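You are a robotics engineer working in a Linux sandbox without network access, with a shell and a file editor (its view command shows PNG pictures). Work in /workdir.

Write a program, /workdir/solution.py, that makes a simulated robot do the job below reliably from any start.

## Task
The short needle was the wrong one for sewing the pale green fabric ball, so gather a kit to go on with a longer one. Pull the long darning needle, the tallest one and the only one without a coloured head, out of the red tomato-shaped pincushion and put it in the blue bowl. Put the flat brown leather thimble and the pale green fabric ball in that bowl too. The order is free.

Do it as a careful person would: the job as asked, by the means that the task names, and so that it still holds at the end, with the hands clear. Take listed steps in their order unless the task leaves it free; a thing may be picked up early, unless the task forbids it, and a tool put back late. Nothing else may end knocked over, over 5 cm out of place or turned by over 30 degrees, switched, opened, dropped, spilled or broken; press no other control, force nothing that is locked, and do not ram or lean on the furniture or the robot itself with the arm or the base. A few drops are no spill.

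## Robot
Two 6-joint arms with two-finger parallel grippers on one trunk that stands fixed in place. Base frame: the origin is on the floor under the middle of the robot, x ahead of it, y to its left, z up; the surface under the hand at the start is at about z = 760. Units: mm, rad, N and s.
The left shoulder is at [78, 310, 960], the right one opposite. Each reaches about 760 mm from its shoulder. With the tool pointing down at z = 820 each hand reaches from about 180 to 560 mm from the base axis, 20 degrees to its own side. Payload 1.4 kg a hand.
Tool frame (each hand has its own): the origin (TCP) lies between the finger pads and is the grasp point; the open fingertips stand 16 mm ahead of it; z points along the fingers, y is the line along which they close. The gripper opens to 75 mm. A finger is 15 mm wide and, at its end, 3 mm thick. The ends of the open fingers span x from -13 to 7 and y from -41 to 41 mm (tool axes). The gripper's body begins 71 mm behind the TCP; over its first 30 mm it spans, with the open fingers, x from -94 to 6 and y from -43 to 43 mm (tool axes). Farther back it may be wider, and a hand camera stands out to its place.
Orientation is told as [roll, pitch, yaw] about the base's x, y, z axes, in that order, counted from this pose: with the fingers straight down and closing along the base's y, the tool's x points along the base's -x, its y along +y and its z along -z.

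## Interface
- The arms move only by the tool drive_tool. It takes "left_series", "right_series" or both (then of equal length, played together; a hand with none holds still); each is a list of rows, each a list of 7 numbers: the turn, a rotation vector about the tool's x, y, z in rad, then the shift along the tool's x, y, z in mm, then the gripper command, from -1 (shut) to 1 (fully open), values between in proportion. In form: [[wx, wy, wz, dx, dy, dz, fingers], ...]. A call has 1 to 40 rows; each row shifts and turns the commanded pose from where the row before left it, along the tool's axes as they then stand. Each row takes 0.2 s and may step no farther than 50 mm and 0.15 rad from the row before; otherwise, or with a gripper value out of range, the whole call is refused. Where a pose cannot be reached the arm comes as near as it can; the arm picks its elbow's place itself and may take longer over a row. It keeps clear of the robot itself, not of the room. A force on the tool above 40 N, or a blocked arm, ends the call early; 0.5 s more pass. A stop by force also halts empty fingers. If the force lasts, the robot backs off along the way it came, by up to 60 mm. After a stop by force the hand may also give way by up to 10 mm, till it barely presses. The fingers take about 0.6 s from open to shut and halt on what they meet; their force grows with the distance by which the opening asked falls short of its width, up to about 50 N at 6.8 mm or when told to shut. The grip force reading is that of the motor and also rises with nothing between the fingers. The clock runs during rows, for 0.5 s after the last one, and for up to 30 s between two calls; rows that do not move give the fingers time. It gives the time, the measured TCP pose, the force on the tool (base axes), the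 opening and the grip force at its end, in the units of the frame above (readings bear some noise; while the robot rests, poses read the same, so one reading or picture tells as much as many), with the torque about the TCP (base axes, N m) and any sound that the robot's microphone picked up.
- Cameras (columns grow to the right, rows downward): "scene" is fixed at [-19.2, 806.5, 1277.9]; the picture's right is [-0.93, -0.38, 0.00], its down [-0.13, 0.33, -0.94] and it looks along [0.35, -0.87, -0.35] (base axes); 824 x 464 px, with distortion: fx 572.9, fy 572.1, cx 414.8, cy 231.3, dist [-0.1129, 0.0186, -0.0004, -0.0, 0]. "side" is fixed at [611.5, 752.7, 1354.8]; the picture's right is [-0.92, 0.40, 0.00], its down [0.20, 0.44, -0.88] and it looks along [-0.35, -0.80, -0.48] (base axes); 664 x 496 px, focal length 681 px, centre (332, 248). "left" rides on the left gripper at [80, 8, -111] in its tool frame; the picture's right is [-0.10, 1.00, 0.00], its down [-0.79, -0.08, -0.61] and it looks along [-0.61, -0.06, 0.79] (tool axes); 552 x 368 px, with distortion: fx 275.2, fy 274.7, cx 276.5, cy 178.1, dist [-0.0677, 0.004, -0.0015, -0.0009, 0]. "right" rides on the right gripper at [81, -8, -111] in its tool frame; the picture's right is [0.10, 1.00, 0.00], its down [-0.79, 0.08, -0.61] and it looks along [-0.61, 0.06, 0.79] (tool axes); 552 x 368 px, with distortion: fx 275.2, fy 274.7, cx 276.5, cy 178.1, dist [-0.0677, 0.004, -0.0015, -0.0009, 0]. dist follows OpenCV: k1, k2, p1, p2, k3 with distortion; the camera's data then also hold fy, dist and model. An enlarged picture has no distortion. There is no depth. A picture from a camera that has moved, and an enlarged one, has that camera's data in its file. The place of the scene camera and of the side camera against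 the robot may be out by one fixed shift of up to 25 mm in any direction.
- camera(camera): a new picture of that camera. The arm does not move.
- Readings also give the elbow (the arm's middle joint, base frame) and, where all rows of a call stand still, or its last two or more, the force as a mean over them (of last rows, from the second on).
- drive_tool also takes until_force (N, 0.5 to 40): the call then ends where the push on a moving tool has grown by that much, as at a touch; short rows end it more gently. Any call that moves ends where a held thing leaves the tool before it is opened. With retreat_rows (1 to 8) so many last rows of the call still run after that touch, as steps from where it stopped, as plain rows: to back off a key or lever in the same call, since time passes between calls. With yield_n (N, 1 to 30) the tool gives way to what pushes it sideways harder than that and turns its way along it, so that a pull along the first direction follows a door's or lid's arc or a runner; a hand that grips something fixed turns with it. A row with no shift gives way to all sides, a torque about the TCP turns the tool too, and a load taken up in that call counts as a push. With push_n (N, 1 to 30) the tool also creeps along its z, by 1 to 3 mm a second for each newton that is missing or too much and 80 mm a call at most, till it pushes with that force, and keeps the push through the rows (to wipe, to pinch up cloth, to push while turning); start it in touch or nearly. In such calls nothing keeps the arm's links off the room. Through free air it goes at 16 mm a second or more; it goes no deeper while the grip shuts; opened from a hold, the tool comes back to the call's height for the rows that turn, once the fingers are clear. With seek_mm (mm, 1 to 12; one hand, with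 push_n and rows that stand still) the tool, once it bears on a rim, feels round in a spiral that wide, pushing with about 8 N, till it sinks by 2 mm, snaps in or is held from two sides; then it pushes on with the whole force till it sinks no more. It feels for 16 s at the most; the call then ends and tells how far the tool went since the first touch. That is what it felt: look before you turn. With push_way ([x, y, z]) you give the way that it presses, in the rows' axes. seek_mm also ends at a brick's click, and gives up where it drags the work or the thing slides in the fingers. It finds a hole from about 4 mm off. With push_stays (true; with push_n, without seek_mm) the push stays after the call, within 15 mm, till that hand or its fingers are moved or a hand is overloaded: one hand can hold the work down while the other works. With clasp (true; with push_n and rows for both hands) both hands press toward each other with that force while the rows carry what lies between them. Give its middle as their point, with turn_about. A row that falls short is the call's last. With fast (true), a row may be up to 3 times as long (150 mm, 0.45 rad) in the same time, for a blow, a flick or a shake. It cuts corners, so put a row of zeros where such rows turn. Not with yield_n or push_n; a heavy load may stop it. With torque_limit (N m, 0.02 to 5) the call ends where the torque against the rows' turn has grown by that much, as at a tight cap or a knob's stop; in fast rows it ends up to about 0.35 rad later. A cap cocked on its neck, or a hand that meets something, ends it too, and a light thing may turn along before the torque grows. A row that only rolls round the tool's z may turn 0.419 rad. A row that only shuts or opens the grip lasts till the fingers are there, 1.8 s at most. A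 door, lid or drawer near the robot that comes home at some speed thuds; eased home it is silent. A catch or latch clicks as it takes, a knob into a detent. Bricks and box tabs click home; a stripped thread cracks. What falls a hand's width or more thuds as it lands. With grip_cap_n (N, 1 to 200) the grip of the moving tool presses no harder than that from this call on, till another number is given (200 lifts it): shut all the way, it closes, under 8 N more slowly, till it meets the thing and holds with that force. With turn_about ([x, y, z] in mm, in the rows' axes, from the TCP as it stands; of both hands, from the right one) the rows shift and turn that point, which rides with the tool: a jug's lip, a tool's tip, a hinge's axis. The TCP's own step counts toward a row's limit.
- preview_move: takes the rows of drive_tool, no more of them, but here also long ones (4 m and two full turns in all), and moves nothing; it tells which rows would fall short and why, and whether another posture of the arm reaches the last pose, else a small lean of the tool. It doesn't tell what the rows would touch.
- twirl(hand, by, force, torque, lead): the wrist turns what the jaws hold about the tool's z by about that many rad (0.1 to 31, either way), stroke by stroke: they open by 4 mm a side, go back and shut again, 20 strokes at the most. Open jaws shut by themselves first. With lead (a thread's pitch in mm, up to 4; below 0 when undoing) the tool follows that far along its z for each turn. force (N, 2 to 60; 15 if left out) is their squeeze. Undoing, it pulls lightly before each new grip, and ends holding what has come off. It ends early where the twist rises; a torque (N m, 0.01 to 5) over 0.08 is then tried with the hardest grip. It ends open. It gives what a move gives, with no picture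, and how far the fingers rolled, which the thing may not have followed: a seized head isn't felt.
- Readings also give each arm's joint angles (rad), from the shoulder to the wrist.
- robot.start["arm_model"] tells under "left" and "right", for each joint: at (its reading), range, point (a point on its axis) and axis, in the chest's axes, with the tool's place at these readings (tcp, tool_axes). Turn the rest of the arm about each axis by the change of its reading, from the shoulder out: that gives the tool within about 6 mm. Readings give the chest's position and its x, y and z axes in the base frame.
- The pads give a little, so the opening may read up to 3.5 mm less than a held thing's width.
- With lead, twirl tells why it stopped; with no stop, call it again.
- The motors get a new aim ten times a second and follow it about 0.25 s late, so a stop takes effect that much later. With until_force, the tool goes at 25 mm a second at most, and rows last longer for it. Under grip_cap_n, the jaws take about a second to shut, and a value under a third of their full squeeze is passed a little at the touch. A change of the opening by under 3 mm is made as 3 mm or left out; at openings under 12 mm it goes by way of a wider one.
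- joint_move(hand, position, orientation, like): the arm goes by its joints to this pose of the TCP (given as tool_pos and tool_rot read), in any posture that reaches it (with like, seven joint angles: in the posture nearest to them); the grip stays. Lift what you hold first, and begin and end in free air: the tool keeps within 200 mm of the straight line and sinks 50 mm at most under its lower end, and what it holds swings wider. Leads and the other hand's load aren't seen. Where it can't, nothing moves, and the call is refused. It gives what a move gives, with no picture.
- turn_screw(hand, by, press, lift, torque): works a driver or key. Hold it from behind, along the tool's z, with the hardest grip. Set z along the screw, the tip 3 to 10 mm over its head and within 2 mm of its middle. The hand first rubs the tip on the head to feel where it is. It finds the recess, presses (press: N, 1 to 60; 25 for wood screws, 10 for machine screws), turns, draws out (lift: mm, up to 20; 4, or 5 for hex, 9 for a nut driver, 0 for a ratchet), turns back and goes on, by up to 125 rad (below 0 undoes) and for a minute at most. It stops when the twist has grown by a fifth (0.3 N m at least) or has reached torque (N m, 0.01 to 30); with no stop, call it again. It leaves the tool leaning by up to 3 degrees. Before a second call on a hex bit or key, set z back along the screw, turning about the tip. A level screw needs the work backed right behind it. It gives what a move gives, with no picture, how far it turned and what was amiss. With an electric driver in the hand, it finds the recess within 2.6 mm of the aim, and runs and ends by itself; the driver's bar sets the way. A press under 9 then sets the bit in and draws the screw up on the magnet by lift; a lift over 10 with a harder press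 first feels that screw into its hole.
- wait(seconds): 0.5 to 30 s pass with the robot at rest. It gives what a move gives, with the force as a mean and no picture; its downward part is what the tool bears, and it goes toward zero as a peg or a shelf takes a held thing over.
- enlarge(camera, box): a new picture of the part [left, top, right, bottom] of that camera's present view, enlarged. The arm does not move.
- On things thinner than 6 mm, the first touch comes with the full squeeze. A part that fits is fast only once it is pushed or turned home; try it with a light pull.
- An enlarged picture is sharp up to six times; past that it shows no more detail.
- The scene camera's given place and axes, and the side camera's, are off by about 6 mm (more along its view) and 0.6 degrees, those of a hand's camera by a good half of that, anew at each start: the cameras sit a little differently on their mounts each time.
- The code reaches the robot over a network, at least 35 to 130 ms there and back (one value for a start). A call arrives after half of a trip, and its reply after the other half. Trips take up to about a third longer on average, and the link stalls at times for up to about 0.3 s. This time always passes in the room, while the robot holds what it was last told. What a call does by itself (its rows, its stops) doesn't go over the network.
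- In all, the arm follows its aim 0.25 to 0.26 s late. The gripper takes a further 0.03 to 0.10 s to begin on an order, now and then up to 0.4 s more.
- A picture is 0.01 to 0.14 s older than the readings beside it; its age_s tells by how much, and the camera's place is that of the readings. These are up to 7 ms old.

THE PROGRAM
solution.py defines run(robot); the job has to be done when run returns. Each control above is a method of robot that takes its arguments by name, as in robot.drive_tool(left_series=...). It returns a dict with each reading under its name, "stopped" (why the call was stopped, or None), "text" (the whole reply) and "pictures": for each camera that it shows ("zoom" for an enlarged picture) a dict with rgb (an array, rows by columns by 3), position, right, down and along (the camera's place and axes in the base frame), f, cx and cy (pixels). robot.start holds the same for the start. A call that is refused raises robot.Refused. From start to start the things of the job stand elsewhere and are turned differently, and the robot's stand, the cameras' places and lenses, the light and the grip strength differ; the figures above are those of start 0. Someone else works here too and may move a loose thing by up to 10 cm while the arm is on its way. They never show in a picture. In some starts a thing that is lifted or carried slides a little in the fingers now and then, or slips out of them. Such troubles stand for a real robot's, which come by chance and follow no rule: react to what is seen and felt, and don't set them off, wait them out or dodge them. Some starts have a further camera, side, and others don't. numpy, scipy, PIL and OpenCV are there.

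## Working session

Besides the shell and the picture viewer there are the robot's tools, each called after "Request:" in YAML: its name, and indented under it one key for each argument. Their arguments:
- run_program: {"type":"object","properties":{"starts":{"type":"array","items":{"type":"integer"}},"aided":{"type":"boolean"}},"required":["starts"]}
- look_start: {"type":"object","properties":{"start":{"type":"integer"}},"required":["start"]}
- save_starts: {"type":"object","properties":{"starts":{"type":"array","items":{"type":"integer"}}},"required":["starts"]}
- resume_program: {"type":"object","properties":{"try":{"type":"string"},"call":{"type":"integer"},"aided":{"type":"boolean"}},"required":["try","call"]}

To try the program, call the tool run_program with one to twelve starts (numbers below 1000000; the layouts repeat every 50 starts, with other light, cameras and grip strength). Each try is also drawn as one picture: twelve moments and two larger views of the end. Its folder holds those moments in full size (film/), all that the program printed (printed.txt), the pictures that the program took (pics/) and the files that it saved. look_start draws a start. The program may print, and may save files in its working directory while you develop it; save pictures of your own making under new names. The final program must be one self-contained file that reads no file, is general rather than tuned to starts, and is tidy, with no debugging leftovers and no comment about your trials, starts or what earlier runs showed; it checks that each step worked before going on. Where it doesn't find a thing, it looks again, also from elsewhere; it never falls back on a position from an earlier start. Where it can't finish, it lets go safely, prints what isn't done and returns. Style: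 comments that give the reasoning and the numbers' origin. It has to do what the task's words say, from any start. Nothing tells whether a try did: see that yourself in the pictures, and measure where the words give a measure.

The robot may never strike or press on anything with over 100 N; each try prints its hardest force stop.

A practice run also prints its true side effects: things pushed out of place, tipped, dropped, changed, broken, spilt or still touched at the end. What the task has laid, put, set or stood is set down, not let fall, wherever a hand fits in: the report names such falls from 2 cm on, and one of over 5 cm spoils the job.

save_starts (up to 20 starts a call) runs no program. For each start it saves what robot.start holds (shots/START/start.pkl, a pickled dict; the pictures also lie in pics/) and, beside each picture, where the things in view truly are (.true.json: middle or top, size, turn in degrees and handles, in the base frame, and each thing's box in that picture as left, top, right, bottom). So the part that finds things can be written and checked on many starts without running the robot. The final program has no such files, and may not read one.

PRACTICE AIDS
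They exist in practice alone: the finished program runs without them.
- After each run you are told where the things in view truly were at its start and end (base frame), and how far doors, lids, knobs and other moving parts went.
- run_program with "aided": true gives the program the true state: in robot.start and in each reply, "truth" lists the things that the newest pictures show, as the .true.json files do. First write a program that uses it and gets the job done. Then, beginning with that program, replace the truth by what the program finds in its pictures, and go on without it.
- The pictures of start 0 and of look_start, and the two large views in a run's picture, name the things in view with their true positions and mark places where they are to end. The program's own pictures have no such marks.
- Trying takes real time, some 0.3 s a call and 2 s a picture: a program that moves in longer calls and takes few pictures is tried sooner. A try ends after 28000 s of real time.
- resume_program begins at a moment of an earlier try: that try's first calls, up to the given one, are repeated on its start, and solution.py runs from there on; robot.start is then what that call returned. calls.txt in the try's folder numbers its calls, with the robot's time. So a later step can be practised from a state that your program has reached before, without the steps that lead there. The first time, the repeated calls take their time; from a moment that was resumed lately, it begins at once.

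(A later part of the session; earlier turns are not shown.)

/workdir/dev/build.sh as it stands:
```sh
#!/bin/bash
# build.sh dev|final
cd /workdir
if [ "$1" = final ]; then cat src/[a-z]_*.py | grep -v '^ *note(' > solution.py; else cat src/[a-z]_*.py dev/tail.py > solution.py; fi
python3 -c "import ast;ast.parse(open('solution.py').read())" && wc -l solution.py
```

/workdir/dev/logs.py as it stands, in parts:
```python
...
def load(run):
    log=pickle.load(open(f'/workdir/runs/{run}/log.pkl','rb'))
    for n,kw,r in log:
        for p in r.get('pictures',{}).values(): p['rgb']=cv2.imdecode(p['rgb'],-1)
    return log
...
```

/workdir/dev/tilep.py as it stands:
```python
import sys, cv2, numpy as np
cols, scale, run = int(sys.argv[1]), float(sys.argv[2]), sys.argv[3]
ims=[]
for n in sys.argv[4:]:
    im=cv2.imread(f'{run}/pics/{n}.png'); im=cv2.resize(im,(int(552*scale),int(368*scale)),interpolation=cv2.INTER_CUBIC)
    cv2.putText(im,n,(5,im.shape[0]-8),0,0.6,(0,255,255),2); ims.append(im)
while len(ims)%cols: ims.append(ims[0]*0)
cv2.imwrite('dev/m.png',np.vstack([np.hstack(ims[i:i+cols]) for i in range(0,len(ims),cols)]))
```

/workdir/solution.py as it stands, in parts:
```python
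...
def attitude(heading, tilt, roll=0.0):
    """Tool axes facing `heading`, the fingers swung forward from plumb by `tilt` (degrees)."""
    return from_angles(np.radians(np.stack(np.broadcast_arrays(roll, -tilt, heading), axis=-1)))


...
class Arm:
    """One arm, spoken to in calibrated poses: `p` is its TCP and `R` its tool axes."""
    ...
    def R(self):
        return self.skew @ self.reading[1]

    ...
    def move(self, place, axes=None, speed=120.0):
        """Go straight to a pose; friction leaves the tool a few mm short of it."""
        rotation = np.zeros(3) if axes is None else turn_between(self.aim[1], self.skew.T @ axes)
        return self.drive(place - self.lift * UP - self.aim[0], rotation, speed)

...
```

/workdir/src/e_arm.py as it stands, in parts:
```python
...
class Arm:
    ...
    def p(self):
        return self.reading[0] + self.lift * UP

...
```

View /workdir/dev/m.png

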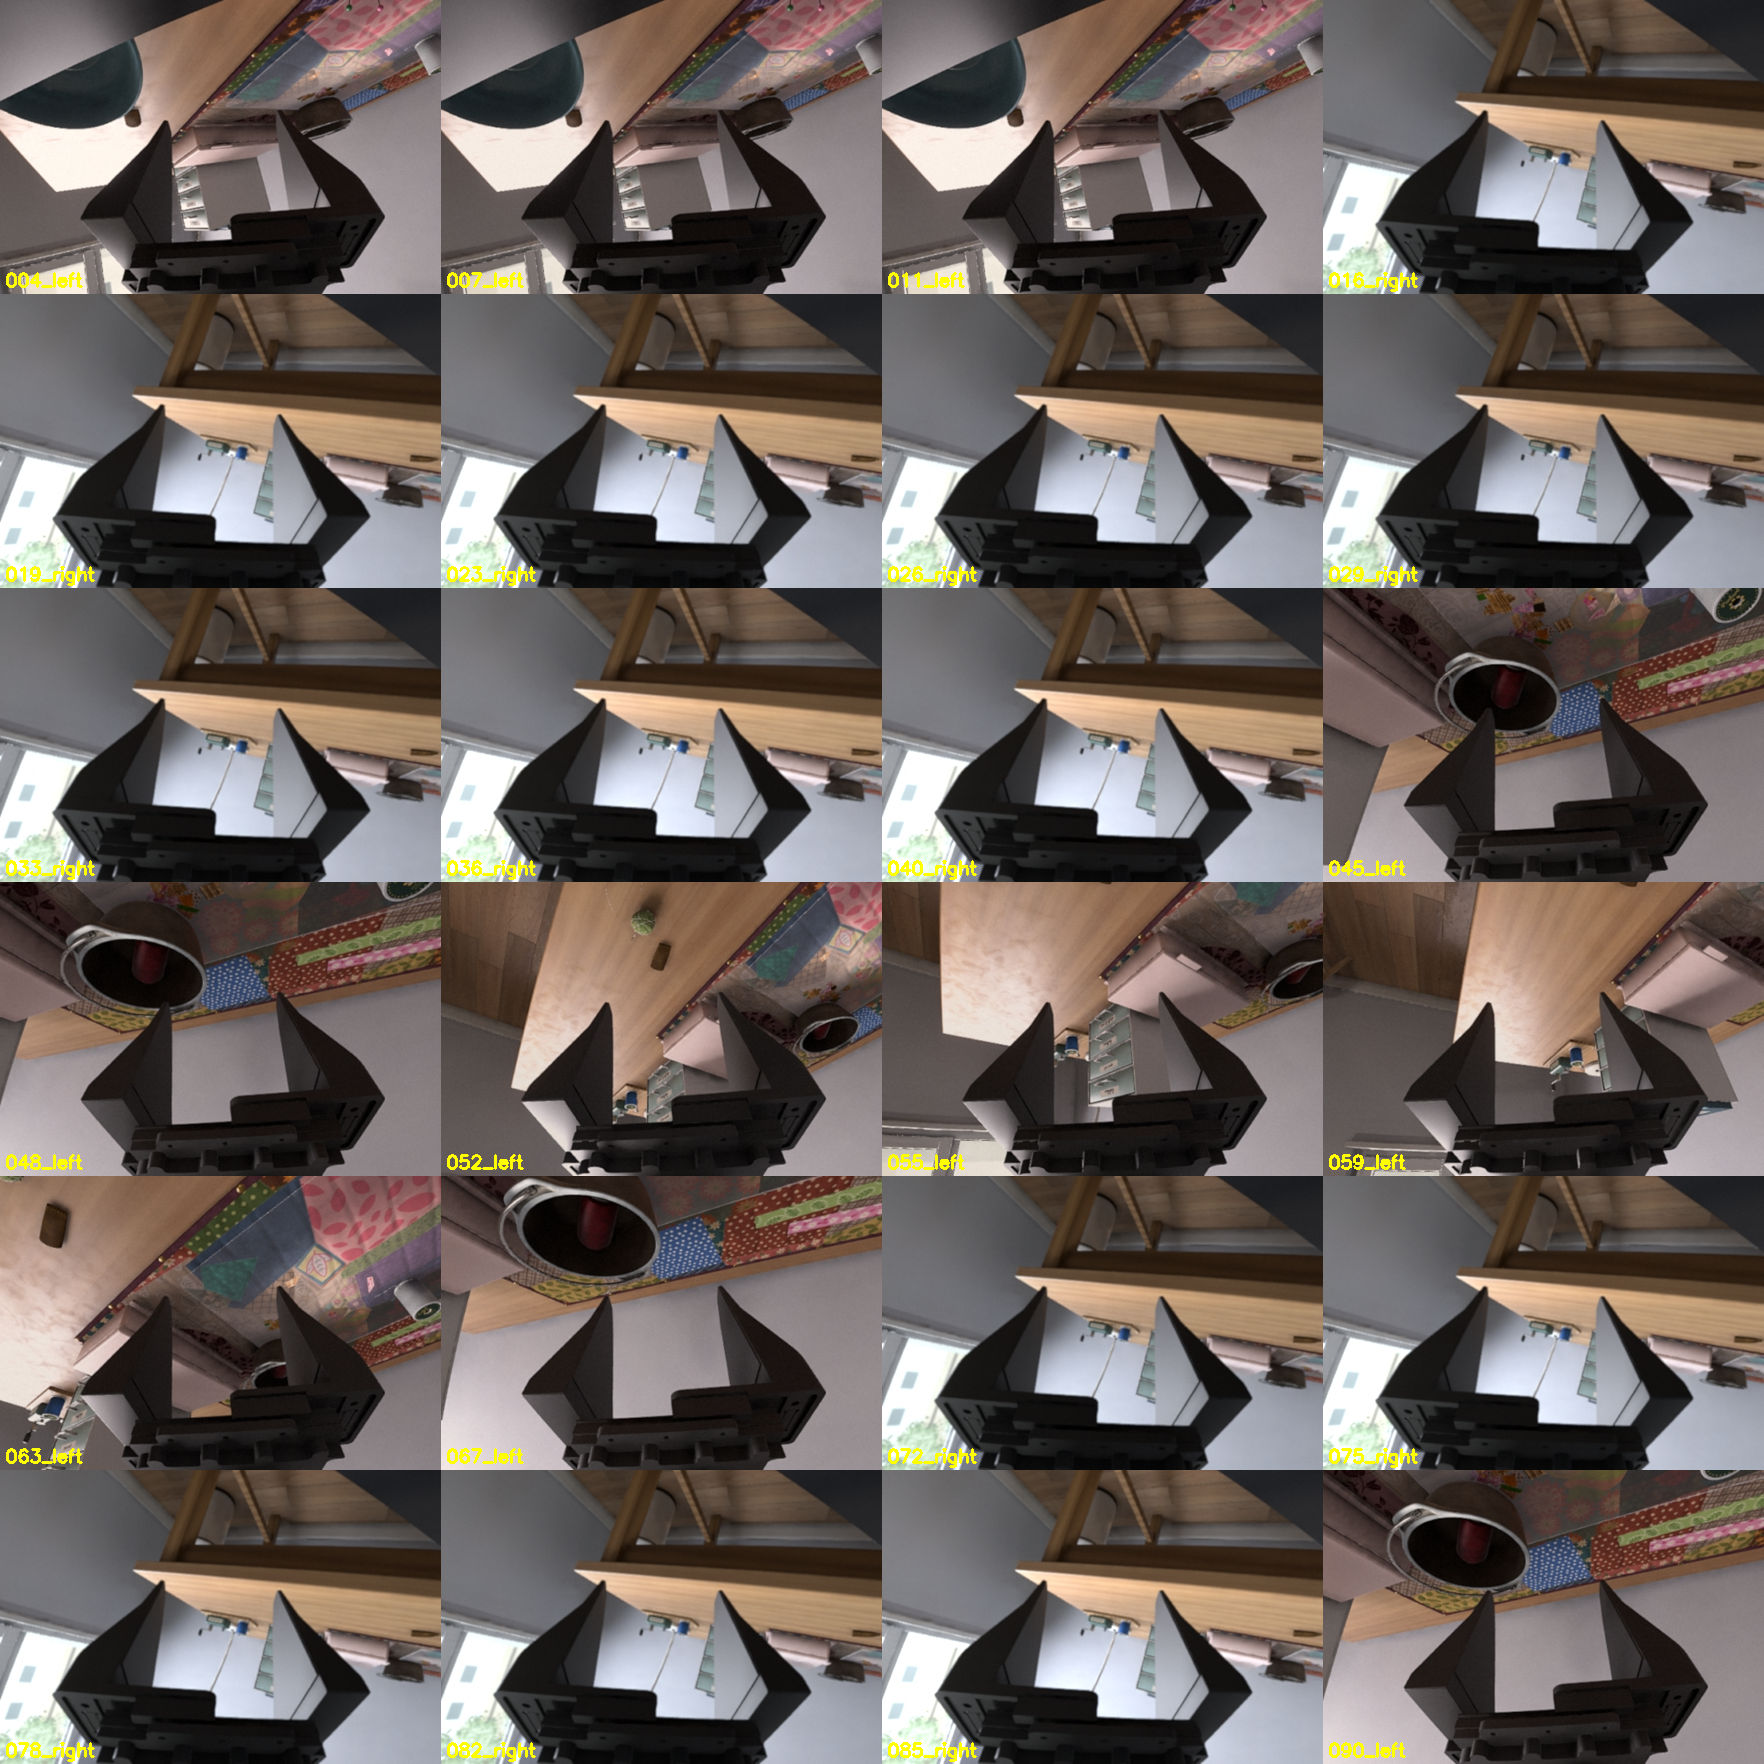

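```bash
cd /workdir && cp solution.py dev/solution_042.py && cp -r src dev/src_042 && cat dev/tail.py && cat dev/logs.py && cat dev/calls.py && python3 - <<'E'
import pickle,json
for s in (45,95,145,195,245,295,0):
    st=pickle.load(open(f'shots/{s}/start.pkl','rb'))
    print(s,st['left_tool_pos'],st['left_tool_rot'],st['right_tool_pos'],st['right_tool_rot'],list(st['pictures']))
    for t in json.load(open(f'shots/{s}/pics/000_scene.true.json'))[:1] if False else []: pass
    tr=json.load(open(f'shots/{s}/pics/000_scene.true.json'))
    print('   ',str(tr)[:700])
st=pickle.load(open('shots/45/start.pkl','rb'))
print(json.dumps(st['arm_model']['left']))
for s in range(30):
    st=pickle.load(open(f'shots/{s}/start.pkl','rb'))
    print(s,st['left_tool_pos'],st['left_tool_rot'],st['right_tool_pos'],st['right_tool_rot'])
E
```

```text
# ---- dev only
import pickle, time, traceback
np.set_printoptions(suppress=True, precision=1, linewidth=220)
NOTES = []
def _fmt(a):
    if isinstance(a, (float, np.floating)): return f"{a:.2f}"
    if isinstance(a, (list, tuple)): return "(" + " ".join(_fmt(x) for x in a) + ")"
    return str(a)
def note(*a): a[0] == "~" or NOTES.append(f"[{len(LOG[0].log) - 1}] " + " ".join(_fmt(x) for x in a))
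LOG = []
class Logged:
    def __init__(s, robot): s._r = robot; s.start = robot.start; s.Refused = robot.Refused; s.log = [('start', {}, s.pack(robot.start))]
    def pack(s, r):
        r = dict(r); r['pictures'] = {k: {**v, 'rgb': cv2.imencode('.png', v['rgb'])[1]} for k, v in r.get('pictures', {}).items()}; return r
    def __getattr__(s, n):
        def f(**kw):
            r = getattr(s._r, n)(**kw); s.log.append((n, kw, s.pack(r)))
            if r.get('stopped') or any('out of reach' in k for k in r): note('!!', (r.get('stopped') or '')[:75], [k for k in r if 'out of reach' in k])
            ex = [k for k in r if 'sound' in k or 'hear' in k]
            if ex: note('sound', [r[k] for k in ex])
            return r
        return f
_run, _View = run, View
VIEWS = []
class View(_View):
    def __init__(s, picture, arm):
        super().__init__(picture, arm)
        if picture is not arm.first_picture: VIEWS.append((len(LOG[0].log) - 1, {k: v for k, v in s.__dict__.items() if k != 'rgb'}))
def run(robot):
    LOG[:] = [Logged(robot)]; NOTES.clear(); VIEWS.clear()
    try: _run(LOG[0])
    except Exception:
        print(traceback.format_exc()[-700:]); raise
    finally:
        pickle.dump(LOG[0].log, open('log.pkl', 'wb')); pickle.dump(VIEWS, open('views.pkl', 'wb')); open('notes.txt', 'w').write("\n".join(NOTES) + "\n")
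import pickle, cv2, numpy as np
def load(run):
    log=pickle.load(open(f'/workdir/runs/{run}/log.pkl','rb'))
    for n,kw,r in log:
        for p in r.get('pictures',{}).values(): p['rgb']=cv2.imdecode(p['rgb'],-1)
    return log
def tile(ims,cols,sc=1,out='/workdir/dev/m.png'):
    ims=[cv2.resize(i,None,fx=sc,fy=sc,interpolation=cv2.INTER_AREA) if sc!=1 else i for i in ims]
    ims=[np.dstack([i]*3) if i.ndim==2 else i for i in ims]
    H=max(i.shape[0] for i in ims);W=max(i.shape[1] for i in ims)
    ims=[cv2.copyMakeBorder(np.ascontiguousarray(i),0,H-i.shape[0],0,W-i.shape[1],0) for i in ims]
    while len(ims)%cols: ims.append(np.zeros_like(ims[0]))
    cv2.imwrite(out,np.vstack([np.hstack(ims[r:r+cols]) for r in range(0,len(ims),cols)])[:,:,::-1])
import sys,pickle,numpy as np
log=pickle.load(open(f'/workdir/runs/{sys.argv[1]}/log.pkl','rb'))
for i in range(int(sys.argv[2]),min(len(log),int(sys.argv[3])+1)):
    n,k,r=log[i]
    if n=='drive_tool':
        s='left' if 'left_series' in k else 'right'; rows=np.array(k[s+'_series'])
        print(i,s[0],r['t'],len(rows),'sum',rows[:,3:6].sum(0).round(1),'pos',r[s+'_tool_pos'],'F',r[s+'_force'],'w',r[s+'_grip_width'],r[s+'_grasp_force'],(r['stopped'] or '')[:70])
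    else: print(i,n)
45 [244.8, 312.3, 875.5] [0.237, -0.658, -0.372] [248.2, -312.8, 879.1] [-0.239, -0.675, 0.354] ['scene', 'right', 'left', 'side']
    {'time_s': 0.0, 'things': [{'name': 'scrap bowl', 'centre': [204.0, 221.0, 793.0], 'size': [124.0, 121.0, 43.0], 'yaw': 68.0, 'tilt': 24, 'foot_top_z': [739.0, 846.0], 'box': [462, 270, 515, 296]}, {'name': 'leather thimble', 'centre': [392.0, 153.0, 766.0], 'size': [46.0, 25.0, 12.0], 'yaw': 149.0, 'tilt': 0, 'foot_top_z': [760.0, 773.0], 'box': [511, 330, 525, 342]}, {'name': 'fabric ball', 'centre': [325.0, 141.0, 775.0], 'size': [34.0, 36.0, 30.0], 'yaw': -45.0, 'tilt': 0, 'foot_top_z': [760.0, 790.0], 'box': [484, 311, 502, 327]}, {'name': 'glass-headed pin', 'centre': [240.0, 420.0, 802.0], 'size': [36.0, 4.0, 4.0], 'yaw': 126.0, 'tilt': 66, 'foot_top_z': [785.0, 819.0]}, {'name': 'gla
95 [245.0, 312.2, 875.4] [0.237, -0.658, -0.372] [248.2, -312.8, 879.1] [-0.239, -0.675, 0.354] ['scene', 'right', 'left', 'side']
    {'time_s': 0.0, 'things': [{'name': 'scrap bowl', 'centre': [204.0, 221.0, 793.0], 'size': [124.0, 121.0, 43.0], 'yaw': 68.0, 'tilt': 24, 'foot_top_z': [739.0, 846.0], 'box': [434, 259, 483, 289]}, {'name': 'leather thimble', 'centre': [392.0, 153.0, 766.0], 'size': [46.0, 25.0, 12.0], 'yaw': 149.0, 'tilt': 0, 'foot_top_z': [760.0, 773.0], 'box': [509, 316, 529, 329]}, {'name': 'fabric ball', 'centre': [325.0, 141.0, 775.0], 'size': [34.0, 36.0, 30.0], 'yaw': -45.0, 'tilt': 0, 'foot_top_z': [760.0, 790.0], 'box': [480, 303, 497, 318]}, {'name': 'glass-headed pin', 'centre': [240.0, 420.0, 802.0], 'size': [36.0, 4.0, 4.0], 'yaw': 126.0, 'tilt': 66, 'foot_top_z': [785.0, 819.0]}, {'name': 'gla
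145 [244.7, 312.3, 875.6] [0.237, -0.658, -0.372] [248.1, -312.8, 879.1] [-0.239, -0.676, 0.354] ['scene', 'right', 'left', 'side']
    {'time_s': 0.0, 'things': [{'name': 'scrap bowl', 'centre': [204.0, 221.0, 793.0], 'size': [124.0, 121.0, 43.0], 'yaw': 68.0, 'tilt': 24, 'foot_top_z': [739.0, 846.0], 'box': [479, 284, 554, 318]}, {'name': 'leather thimble', 'centre': [392.0, 153.0, 766.0], 'size': [46.0, 25.0, 12.0], 'yaw': 149.0, 'tilt': 0, 'foot_top_z': [760.0, 773.0], 'box': [529, 377, 549, 402]}, {'name': 'fabric ball', 'centre': [325.0, 141.0, 775.0], 'size': [34.0, 36.0, 30.0], 'yaw': -45.0, 'tilt': 0, 'foot_top_z': [760.0, 790.0], 'box': [496, 346, 522, 369]}, {'name': 'glass-headed pin', 'centre': [240.0, 420.0, 802.0], 'size': [36.0, 4.0, 4.0], 'yaw': 126.0, 'tilt': 66, 'foot_top_z': [785.0, 819.0]}, {'name': 'gla
195 [244.6, 312.1, 875.5] [0.238, -0.658, -0.372] [248.2, -312.9, 879.3] [-0.239, -0.675, 0.354] ['scene', 'right', 'left', 'side']
    {'time_s': 0.0, 'things': [{'name': 'scrap bowl', 'centre': [204.0, 221.0, 793.0], 'size': [124.0, 121.0, 43.0], 'yaw': 68.0, 'tilt': 24, 'foot_top_z': [739.0, 846.0], 'box': [463, 286, 532, 327]}, {'name': 'leather thimble', 'centre': [392.0, 153.0, 766.0], 'size': [46.0, 25.0, 12.0], 'yaw': 149.0, 'tilt': 0, 'foot_top_z': [760.0, 773.0], 'box': [568, 363, 600, 381]}, {'name': 'fabric ball', 'centre': [325.0, 141.0, 775.0], 'size': [34.0, 36.0, 30.0], 'yaw': -45.0, 'tilt': 0, 'foot_top_z': [760.0, 790.0], 'box': [525, 341, 551, 364]}, {'name': 'glass-headed pin', 'centre': [240.0, 420.0, 802.0], 'size': [36.0, 4.0, 4.0], 'yaw': 126.0, 'tilt': 66, 'foot_top_z': [785.0, 819.0]}, {'name': 'gla
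245 [244.8, 312.2, 875.5] [0.237, -0.658, -0.372] [248.1, -312.7, 879.0] [-0.239, -0.675, 0.354] ['scene', 'right', 'left', 'side']
    {'time_s': 0.0, 'things': [{'name': 'scrap bowl', 'centre': [204.0, 221.0, 793.0], 'size': [124.0, 121.0, 43.0], 'yaw': 68.0, 'tilt': 24, 'foot_top_z': [739.0, 846.0], 'box': [473, 272, 526, 300]}, {'name': 'leather thimble', 'centre': [392.0, 153.0, 766.0], 'size': [46.0, 25.0, 12.0], 'yaw': 149.0, 'tilt': 0, 'foot_top_z': [760.0, 773.0], 'box': [527, 330, 543, 342]}, {'name': 'fabric ball', 'centre': [325.0, 141.0, 775.0], 'size': [34.0, 36.0, 30.0], 'yaw': -45.0, 'tilt': 0, 'foot_top_z': [760.0, 790.0], 'box': [499, 312, 517, 328]}, {'name': 'glass-headed pin', 'centre': [240.0, 420.0, 802.0], 'size': [36.0, 4.0, 4.0], 'yaw': 126.0, 'tilt': 66, 'foot_top_z': [785.0, 819.0]}, {'name': 'gla
295 [244.9, 312.4, 875.6] [0.237, -0.658, -0.372] [248.1, -312.8, 879.1] [-0.239, -0.676, 0.354] ['scene', 'right', 'left', 'side']
    {'time_s': 0.0, 'things': [{'name': 'scrap bowl', 'centre': [204.0, 221.0, 793.0], 'size': [124.0, 121.0, 43.0], 'yaw': 68.0, 'tilt': 24, 'foot_top_z': [739.0, 846.0], 'box': [468, 288, 539, 330]}, {'name': 'leather thimble', 'centre': [392.0, 153.0, 766.0], 'size': [46.0, 25.0, 12.0], 'yaw': 149.0, 'tilt': 0, 'foot_top_z': [760.0, 773.0], 'box': [573, 367, 605, 386]}, {'name': 'fabric ball', 'centre': [325.0, 141.0, 775.0], 'size': [34.0, 36.0, 30.0], 'yaw': -45.0, 'tilt': 0, 'foot_top_z': [760.0, 790.0], 'box': [530, 345, 556, 368]}, {'name': 'glass-headed pin', 'centre': [240.0, 420.0, 802.0], 'size': [36.0, 4.0, 4.0], 'yaw': 126.0, 'tilt': 66, 'foot_top_z': [785.0, 819.0]}, {'name': 'gla
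0 [275.2, 443.4, 992.8] [0.014, 0.002, 0.004] [291.9, -159.4, 995.2] [0.01, 0.0, 0.002] ['scene', 'right', 'left', 'side']
    {'time_s': 0.0, 'things': [{'name': 'scrap bowl', 'centre': [335.0, -7.0, 782.0], 'size': [124.0, 121.0, 43.0], 'yaw': -139.0, 'tilt': 0, 'foot_top_z': [760.0, 803.0], 'box': [377, 294, 447, 339]}, {'name': 'leather thimble', 'centre': [412.0, -169.0, 766.0], 'size': [46.0, 25.0, 12.0], 'yaw': -18.0, 'tilt': 0, 'foot_top_z': [760.0, 773.0], 'box': [398, 280, 421, 291]}, {'name': 'fabric ball', 'centre': [330.0, -130.0, 775.0], 'size': [34.0, 36.0, 30.0], 'yaw': -90.0, 'tilt': 0, 'foot_top_z': [760.0, 790.0], 'box': [431, 287, 448, 302]}, {'name': 'pot of finished beads', 'centre': [580.0, 465.0, 790.0], 'size': [122.0, 148.0, 61.0], 'yaw': 10.0, 'tilt': 0, 'foot_top_z': [760.0, 821.0], 'box'
{"at": [0.0082, -0.89343, 0.0, 2.85675, 0.4845, 1.57987, -0.28466], "range": [[-2.58309, 3.01942], [-1.53589, 2.05949], [0.0, 0.0], [0.03491, 3.05433], [-1.53589, 1.53589], [0.03491, 3.10669], [-2.05949, 2.05949]], "point": [[60.0, 300.0, -40.9], [80.0, 299.8, 0.0], [80.0, 299.8, 0.0], [-125.7, 301.5, 165.4], [123.6, 299.5, 127.2], [201.3, 298.9, 95.5], [193.5, 299.2, 43.1]], "axis": [[0.0, 0.0, -1.0], [0.0082, 1.0, 0.0], [0.0, 0.0, 0.0], [0.0082, 1.0, 0.0], [0.0082, 1.0, 0.0], [0.7688, -0.0063, 0.6395], [-0.6395, -0.0038, 0.7688]], "slides": [false, false, false, false, false, false, false], "tcp": [244.8, 312.4, -84.5], "tool_axes": [[-0.7372, 0.2868, -0.6118], [0.2182, 0.958, 0.1863], [0.6395, 0.0038, -0.7688]]}
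0 [275.2, 443.4, 992.8] [0.014, 0.002, 0.004] [291.9, -159.4, 995.2] [0.01, 0.0, 0.002]
1 [256.0, 472.7, 992.7] [0.012, 0.004, 0.003] [266.2, -70.9, 998.2] [0.012, -0.017, 0.004]
2 [263.6, 464.6, 1027.7] [0.012, 0.0, 0.005] [292.5, -158.8, 994.8] [0.009, 0.0, 0.007]
3 [280.1, 442.5, 992.8] [0.012, 0.004, 0.005] [288.4, -171.6, 995.2] [0.003, -0.014, 0.0]
4 [273.3, 446.4, 992.8] [0.01, 0.0, 0.004] [295.5, -156.6, 994.7] [-0.002, -0.005, 0.002]
5 [261.5, 460.5, 993.1] [0.012, 0.002, 0.0] [290.7, -161.7, 994.5] [0.002, 0.004, 0.005]
6 [254.4, 469.4, 1030.8] [0.011, 0.002, 0.005] [312.9, -118.5, 995.1] [-0.002, -0.007, 0.002]
7 [286.1, 426.0, 993.7] [0.011, 0.002, 0.002] [286.9, -171.4, 994.8] [0.008, -0.005, -0.002]
8 [259.7, 461.9, 1014.8] [0.01, -0.002, 0.003] [296.0, -151.9, 994.8] [0.007, 0.0, 0.002]
9 [331.9, 214.5, 995.0] [0.004, -0.004, -0.002] [257.5, -91.6, 994.5] [-0.004, -0.002, 0.003]
10 [269.9, 450.4, 991.2] [0.01, 0.0, 0.005] [299.7, -143.5, 994.9] [0.009, 0.002, 0.002]
11 [283.6, 432.9, 1023.9] [0.012, -0.002, 0.002] [289.6, -164.6, 994.8] [0.009, 0.0, 0.0]
12 [278.1, 435.4, 992.4] [0.009, 0.009, 0.0] [287.4, -168.3, 1021.2] [0.009, -0.002, 0.002]
13 [268.6, 460.0, 994.4] [0.012, -0.002, 0.004] [294.6, -157.0, 994.3] [-0.005, 0.002, 0.005]
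14 [288.8, 421.7, 992.5] [0.012, 0.003, 0.0] [308.0, -245.5, 994.8] [0.006, 0.0, 0.0]
15 [289.3, 424.8, 992.0] [0.012, 0.0, 0.002] [290.5, -159.3, 994.4] [0.0, 0.014, 0.005]
16 [276.9, 441.5, 1001.9] [0.012, 0.0, 0.009] [287.9, -167.8, 995.0] [0.005, 0.002, 0.0]
17 [270.5, 450.7, 991.8] [0.014, 0.002, 0.002] [300.4, -147.0, 994.8] [-0.004, -0.007, 0.004]
18 [352.6, 225.8, 995.0] [0.003, -0.004, 0.0] [260.1, -83.7, 994.7] [-0.002, -0.005, 0.004]
19 [280.2, 438.1, 993.0] [0.01, -0.002, 0.003] [298.9, -150.2, 1028.4] [-0.002, -0.007, 0.002]
20 [275.3, 441.8, 991.4] [0.009, 0.003, 0.0] [307.6, -133.1, 995.7] [0.003, -0.014, 0.0]
21 [296.1, 412.9, 992.1] [0.009, -0.002, 0.004] [333.1, -211.4, 995.3] [0.011, -0.007, 0.0]
22 [278.4, 446.8, 993.0] [0.012, 0.0, 0.002] [288.4, -166.7, 995.0] [0.007, 0.0, 0.004]
23 [263.6, 463.5, 993.7] [0.009, -0.002, 0.004] [298.7, -146.2, 995.0] [0.009, 0.002, 0.003]
24 [297.7, 407.1, 991.0] [0.007, 0.002, 0.002] [329.9, -214.8, 994.6] [0.007, 0.002, 0.0]
25 [258.4, 467.8, 993.6] [0.012, 0.007, 0.001] [301.2, -140.4, 994.9] [0.005, 0.001, 0.004]
26 [253.3, 475.8, 994.0] [0.007, -0.005, 0.0] [262.0, -79.8, 995.0] [0.002, -0.007, 0.002]
27 [252.6, 476.0, 992.7] [0.014, 0.002, 0.007] [307.9, -127.6, 995.2] [0.012, -0.001, 0.002]
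28 [293.3, 417.9, 992.9] [0.012, -0.002, 0.005] [316.6, -235.8, 994.7] [0.007, -0.003, -0.002]
29 [247.9, 480.7, 992.6] [0.012, 0.003, 0.003] [308.1, -126.2, 994.7] [-0.012, 0.005, 0.004]
```

```bash
cd /workdir && dev/build.sh dev && cat >> solution.py <<'E'

def _run(robot):
    for side in ("left","right"):
        arm = Arm(robot, side)
        print(side, arm.p, arm.R.round(2))
        def show(tag):
            r = robot.log[-1][2]
            print(tag, arm.p, r[f'{side}_tool_rot'], r[f'{side}_joint angles'], r['stopped'], {k:v for k,v in r.items() if 'reach' in k})
        rows=[[0,0,0,*map(float,arm.R.T@np.array(d)),1] for d in ([20,0,0],[20,0,10],[20,0,20])]
        print(robot.preview_move(**{f"{side}_series": rows})['text'][:900])
        arm.move(np.array([300,170*arm.outward,1000.]), attitude(-10*arm.outward,10)); show('direct')
        print(robot.log[-1][2]['text'][:1500])
        arm.move(arm.p+[40,0,0]); show('forward')
        arm.move(arm.p+[40,0,40]); show('forward up')
E
```

```text
1525 solution.py
```

Request:
run_program:
  starts: [45]
  aided: true

```text
start 45: the program ran to its end; ended at 7 s after 8 calls; force stops 0; side effects: none; picture: runs/045_start45/film.png
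truly, at the start (base frame, mm): scrap bowl middle [204.0, 221.0, 793.0], turned 68.0 degrees; leather thimble middle [392.0, 153.0, 766.0], turned 149.0 degrees; fabric ball middle [325.0, 141.0, 775.0], turned -45.0 degrees; glass-headed pin middle [240.0, 420.0, 802.0], turned 126.0 degrees; glass-headed pin middle [221.0, 419.0, 804.0], turned 75.0 degrees; glass-headed pin middle [247.0, 438.0, 804.0], turned 178.0 degrees; pincushion middle [227.0, 439.0, 782.0], turned 135.0 degrees; glass-headed pin middle [242.0, 456.0, 802.0], turned -131.0 degrees; stray fabric scrap middle [455.0, 441.0, 766.0], its own corners [[440.0, 448.0, 766.0], [456.0, 431.0, 766.0], [465.0, 439.0, 766.0], [458.0, 448.0, 766.0]], 100% lying open; frosted craft mat middle [413.0, 555.0, 765.0], turned -45.0 degrees; fabric scrap middle [535.0, 427.0, 766.0], its own corners [[529.0, 429.0, 766.0], [534.0, 420.0, 766.0], [541.0, 423.0, 766.0], [534.0, 435.0, 767.0]], 100% lying open; stray fabric scrap middle [448.0, 556.0, 766.0], its own corners [[437.0, 552.0, 766.0], [439.0, 545.0, 766.0], [465.0, 564.0, 766.0], [451.0, 563.0, 766.0]], 100% lying open; fabric scrap middle [544.0, 440.0, 766.0], its own corners [[534.0, 437.0, 767.0], [538.0, 429.0, 766.0], [553.0, 442.0, 766.0], [551.0, 452.0, 766.0]], 100% lying open; fabric scrap middle [540.0, 467.0, 766.0], its own corners [[529.0, 474.0, 766.0], [544.0, 457.0, 766.0], [547.0, 460.0, 766.0], [540.0, 479.0, 767.0]], 100% lying open; thread spool middle [451.0, 619.0, 791.0], turned 179.0 degrees; small aluminium pot middle [620.0, 471.0, 796.0], turned -40.0 degrees
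truly, at the end (base frame, mm): scrap bowl middle [204.0, 221.0, 793.0], turned 68.0 degrees; leather thimble middle [392.0, 153.0, 766.0], turned 149.0 degrees; fabric ball middle [325.0, 141.0, 775.0], turned -45.0 degrees; glass-headed pin middle [240.0, 420.0, 802.0], turned 126.0 degrees; glass-headed pin middle [221.0, 419.0, 804.0], turned 75.0 degrees; glass-headed pin middle [247.0, 438.0, 804.0], turned 178.0 degrees; glass-headed pin middle [242.0, 456.0, 802.0], turned -131.0 degrees; pincushion middle [227.0, 439.0, 782.0], turned 135.0 degrees; stray fabric scrap middle [455.0, 441.0, 766.0], its own corners [[440.0, 448.0, 766.0], [456.0, 431.0, 766.0], [465.0, 439.0, 766.0], [458.0, 448.0, 766.0]], 100% lying open; fabric scrap middle [535.0, 427.0, 766.0], its own corners [[529.0, 429.0, 766.0], [534.0, 420.0, 766.0], [541.0, 423.0, 766.0], [534.0, 435.0, 767.0]], 100% lying open; fabric scrap middle [544.0, 440.0, 766.0], its own corners [[534.0, 437.0, 767.0], [538.0, 429.0, 766.0], [553.0, 442.0, 766.0], [551.0, 452.0, 766.0]], 100% lying open; frosted craft mat middle [413.0, 555.0, 765.0], turned -45.0 degrees; fabric scrap middle [540.0, 467.0, 766.0], its own corners [[529.0, 474.0, 766.0], [544.0, 457.0, 766.0], [547.0, 460.0, 766.0], [540.0, 479.0, 767.0]], 100% lying open; stray fabric scrap middle [448.0, 556.0, 766.0], its own corners [[437.0, 552.0, 766.0], [439.0, 545.0, 766.0], [465.0, 564.0, 766.0], [451.0, 563.0, 766.0]], 100% lying open; sewing box lid middle [652.0, 255.0, 813.0], turned to -0.0 degrees (shut 0.0, open 93.0); thread spool middle [451.0, 619.0, 791.0], turned 179.0 degrees
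truly, parts that move: sewing box lid turns from 0 (shut) to 93 (open) degrees: -0 at the start, -0 to -0 on the way, -0 at the end
-0.2, -0.8, -0.2]
left_ft_torque: [0.03, -0.02, -0.02]
left_grip_width: 74.9
left_grasp_force: 0.0
left_joint angles: [0.009, -0.892, 0.0, 2.857, 0.485, 1.58, -0.284]
left_elbow: [-126.0, 302.0, 1126.1]
left hand out of reach, approached as far as the arm can: row 1 (row 1: the arm would meet the robot's body; short by 4.0 mm and 0.017 rad)
right_tool_pos: [248.1, -312.7, 878.9]
right_tool_rot: [-0.239, -0.674, 0.354]
right_force: [0.7, 0.0, -0.1]
right_ft_torque: [0.02, 0.02, 0.02]
right_grip_width: 74.9
right_grasp_force: 0.1
right_joint angles: [0.01, -0.892, 0.0, 2.85, 0.476, 1.588, -0.267]
right_elbow: [-126.1, -302.1, 1126.0]
left joints allow a turn about the tool's z of: [1.222, 0.0]
chest position: [0.1, 0.2, 960.0]
chest axes: [[1.0, 0.0, 0.0], [0.0, 1.0, 0.0], [0.0, 0.0, 1.0]]
forward [281.8 311.4 872.2] [0.23, -0.646, -0.368] [0.009, -0.614, 0.0, 2.791, 0.284, 1.58, -0.284] None {}
forward up [320.8 310.4 910.9] [0.235, -0.659, -0.372] [0.012, -0.483, 0.0, 2.581, 0.349, 1.58, -0.281] None {}
right [ 248.2 -312.8  879.1] [[-0.7 -0.2  0.7]
 [-0.3  1.  -0. ]
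 [-0.6 -0.2 -0.8]]
every row is in reach
direct [ 247.9 -312.2  878.6] [-0.237, -0.674, 0.354] [0.014, -0.892, 0.0, 2.85, 0.476, 1.59, -0.264] None {'right hand out of reach, approached as far as the arm can': "row 1 (row 1: the arm would meet the robot's body; short by 3.0 mm and 0.017 rad)"}
t: 4.5
left_tool_pos: [320.8, 310.4, 910.9]
left_tool_rot: [0.235, -0.659, -0.372]
left_force: [-2.1, 1.6, -1.9]
left_ft_torque: [0.02, -0.07, -0.04]
left_grip_width: 74.9
left_grasp_force: 0.1
left_joint angles: [0.012, -0.483, 0.0, 2.581, 0.349, 1.581, -0.281]
left_elbow: [-43.1, 301.2, 1194.0]
right_tool_pos: [247.9, -312.2, 878.6]
right_tool_rot: [-0.237, -0.674, 0.354]
right_force: [-0.2, -1.6, 0.1]
right_ft_torque: [-0.02, 0.0, 0.01]
right_grip_width: 74.9
right_grasp_force: 0.1
right_joint angles: [0.014, -0.892, 0.0, 2.85, 0.476, 1.59, -0.264]
right_elbow: [-125.1, -302.9, 1126.0]
right hand out of reach, approached as far as the arm can: row 1 (row 1: the arm would meet the robot's body; short by 3.0 mm and 0.017 rad)
right joints allow a turn about the tool's z of: [0.0, -1.222]
chest position: [0.1, 0.2, 960.0]
chest axes: [[1.0, 0.0, 0.0], [0.0, 1.0, 0.0], [0.0, 0.0, 1.0]]
forward [ 282.6 -312.2  875.6] [-0.23, -0.66, 0.349] [0.01, -0.63, 0.0, 2.789, 0.29, 1.588, -0.265] None {}
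forward up [ 322.7 -311.   915.1] [-0.237, -0.672, 0.354] [0.012, -0.487, 0.0, 2.573, 0.349, 1.59, -0.265] None {}
```

```bash
cd /workdir && python3 dev/tilep.py 5 0.64 runs/042_start45 228_left 232_left 238_zoom 297_left 312_left 339_left 356_left 359_left 363_left 366_left 369_left 373_left 376_left 380_left 384_left 388_left 391_left 394_left 397_left 409_left 413_left 417_left 430_left 433_left 438_left 445_left 448_left 450_left 453_left 455_left 458_left 461_left 466_left 485_left 505_left
```

```text
(no output)
```

View /workdir/dev/m.png

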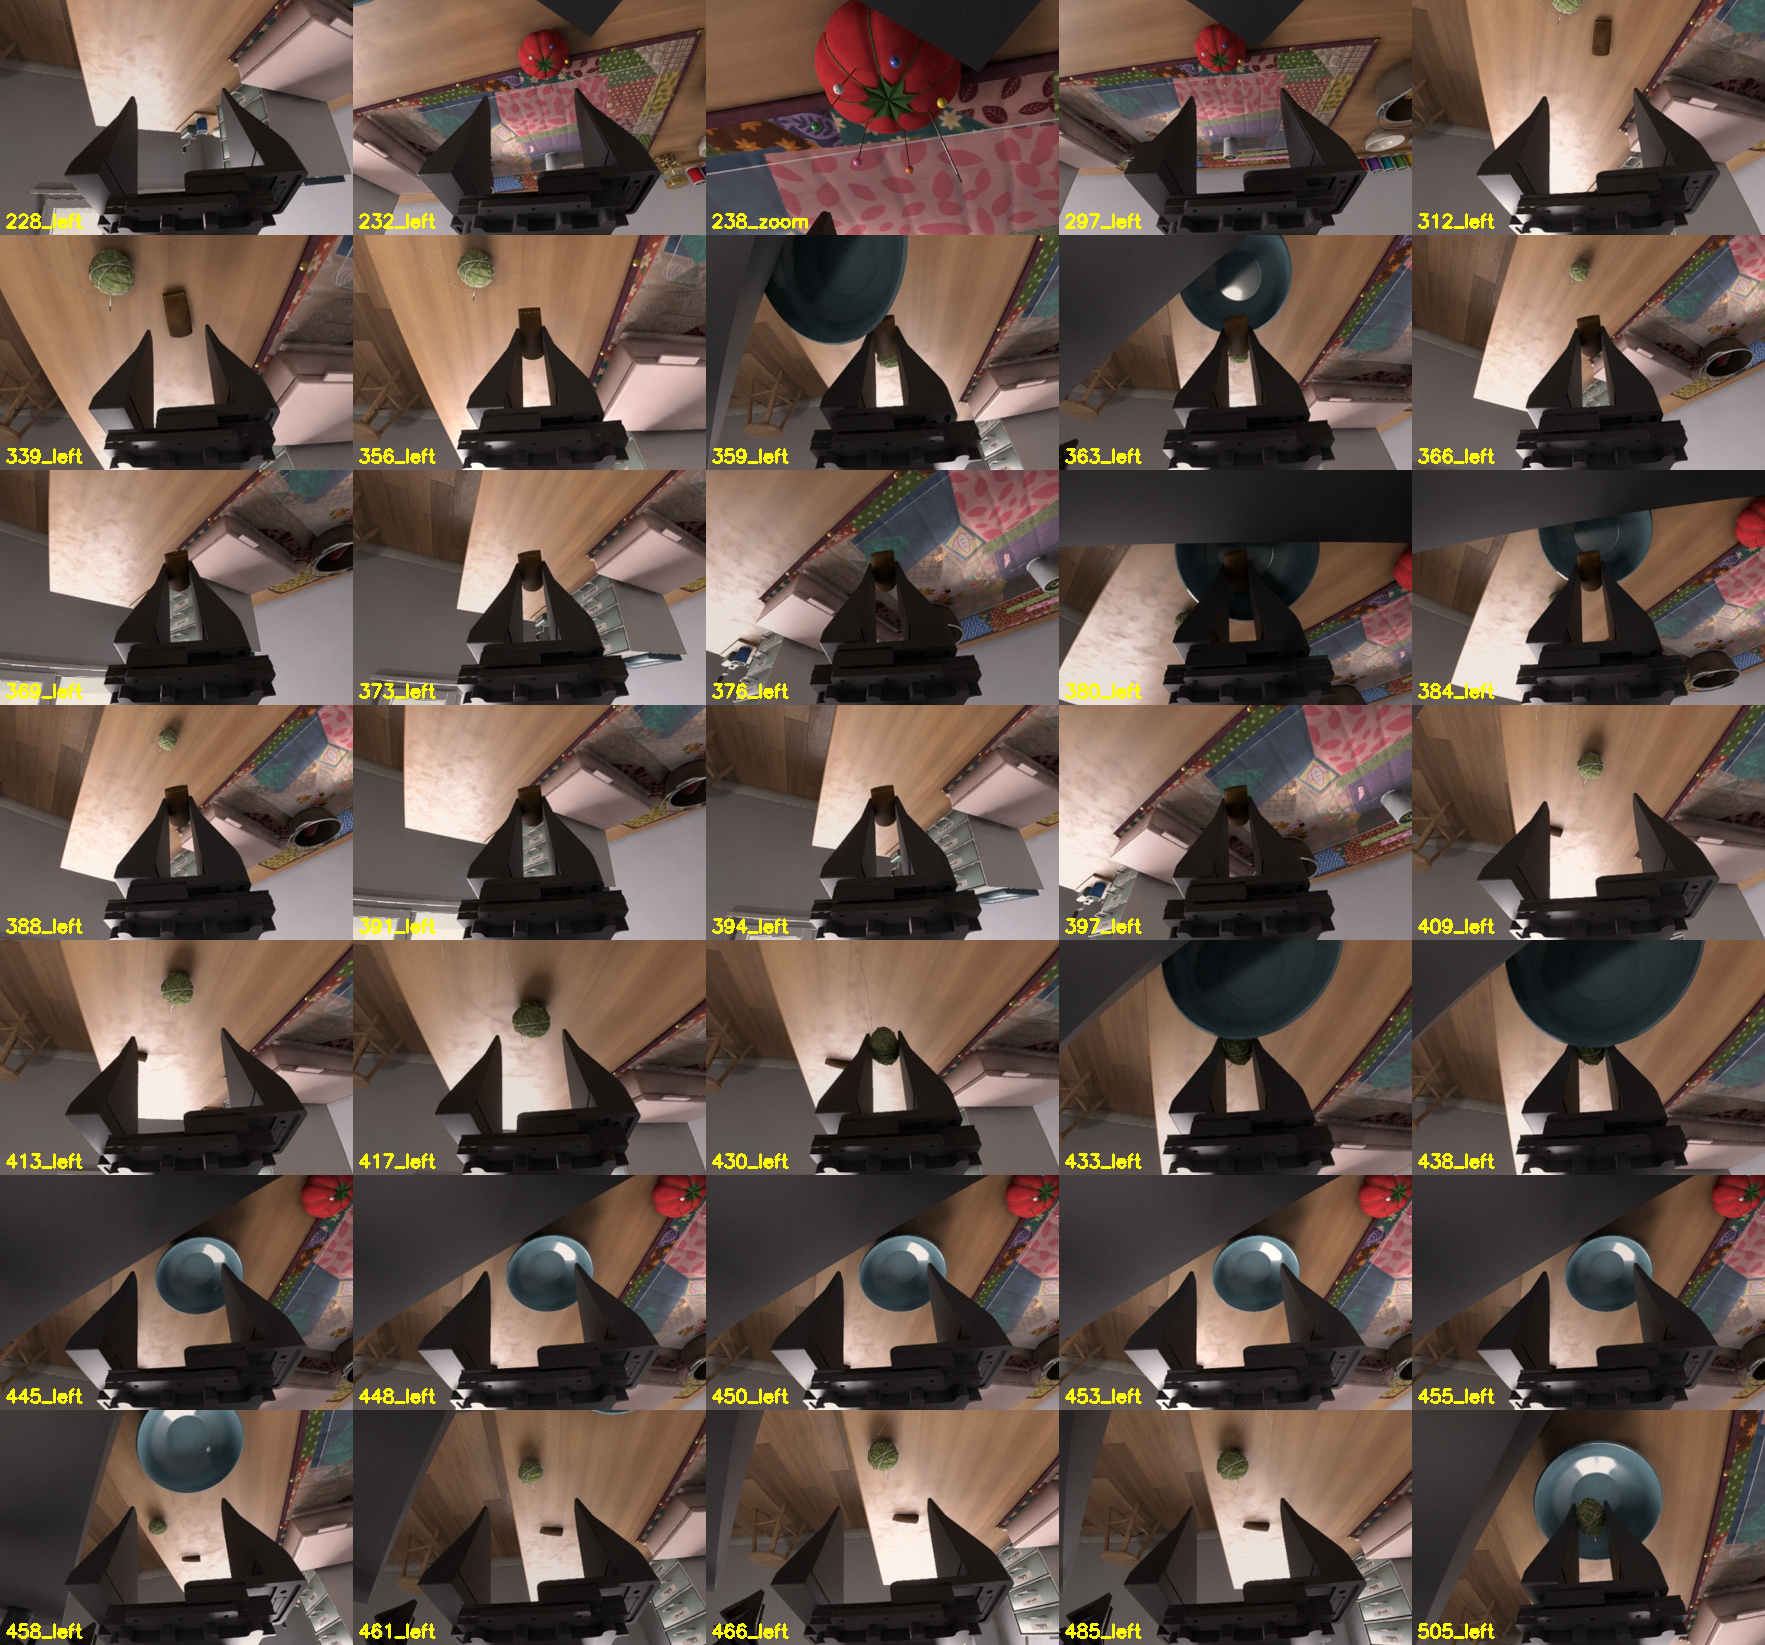

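```bash
cd /workdir && cat > dev/plate.py <<'E'
import pickle,sys,cv2,numpy as np
from itertools import product
def proj(p,P):
    ax=np.array([p['right'],p['down'],p['along']]); l=(np.array(P,float)-p['position'])@ax.T
    K=np.array([[p['f'],0,p['cx']],[0,p.get('fy',p['f']),p['cy']],[0,0,1]])
    return cv2.projectPoints(l.reshape(-1,1,3),np.zeros(3),np.zeros(3),K,np.array(p.get('dist',[0]*5),float))[0][:,0]
x0,x1,y,z0,z1=map(float,sys.argv[1:6])
ims=[]
for s,c in [(45,'side'),(145,'scene'),(195,'side'),(95,'side')]:
    st=pickle.load(open(f'shots/{s}/start.pkl','rb')); p=st['pictures'][c]
    im=(255*(p['rgb'][:,:,::-1]/255.)**0.6).astype(np.uint8); im=cv2.resize(im,None,fx=1.3,fy=1.3,interpolation=cv2.INTER_CUBIC)
    C=np.array(list(product((x0,x1),(-y,y),(z0,z1)))); q=proj(p,C)*1.3
    for i in range(8):
        for j in range(i):
            if (C[i]!=C[j]).sum()==1: cv2.line(im,tuple(q[i].astype(int)),tuple(q[j].astype(int)),(0,255,0),1)
    ims.append(cv2.copyMakeBorder(im,0,650,0,900,0)[:645,:865])
cv2.imwrite('dev/m.png',np.vstack([np.hstack(ims[:2]),np.hstack(ims[2:])]))
E
python3 dev/plate.py -60 180 400 790 850
```

```text
(no output)
```

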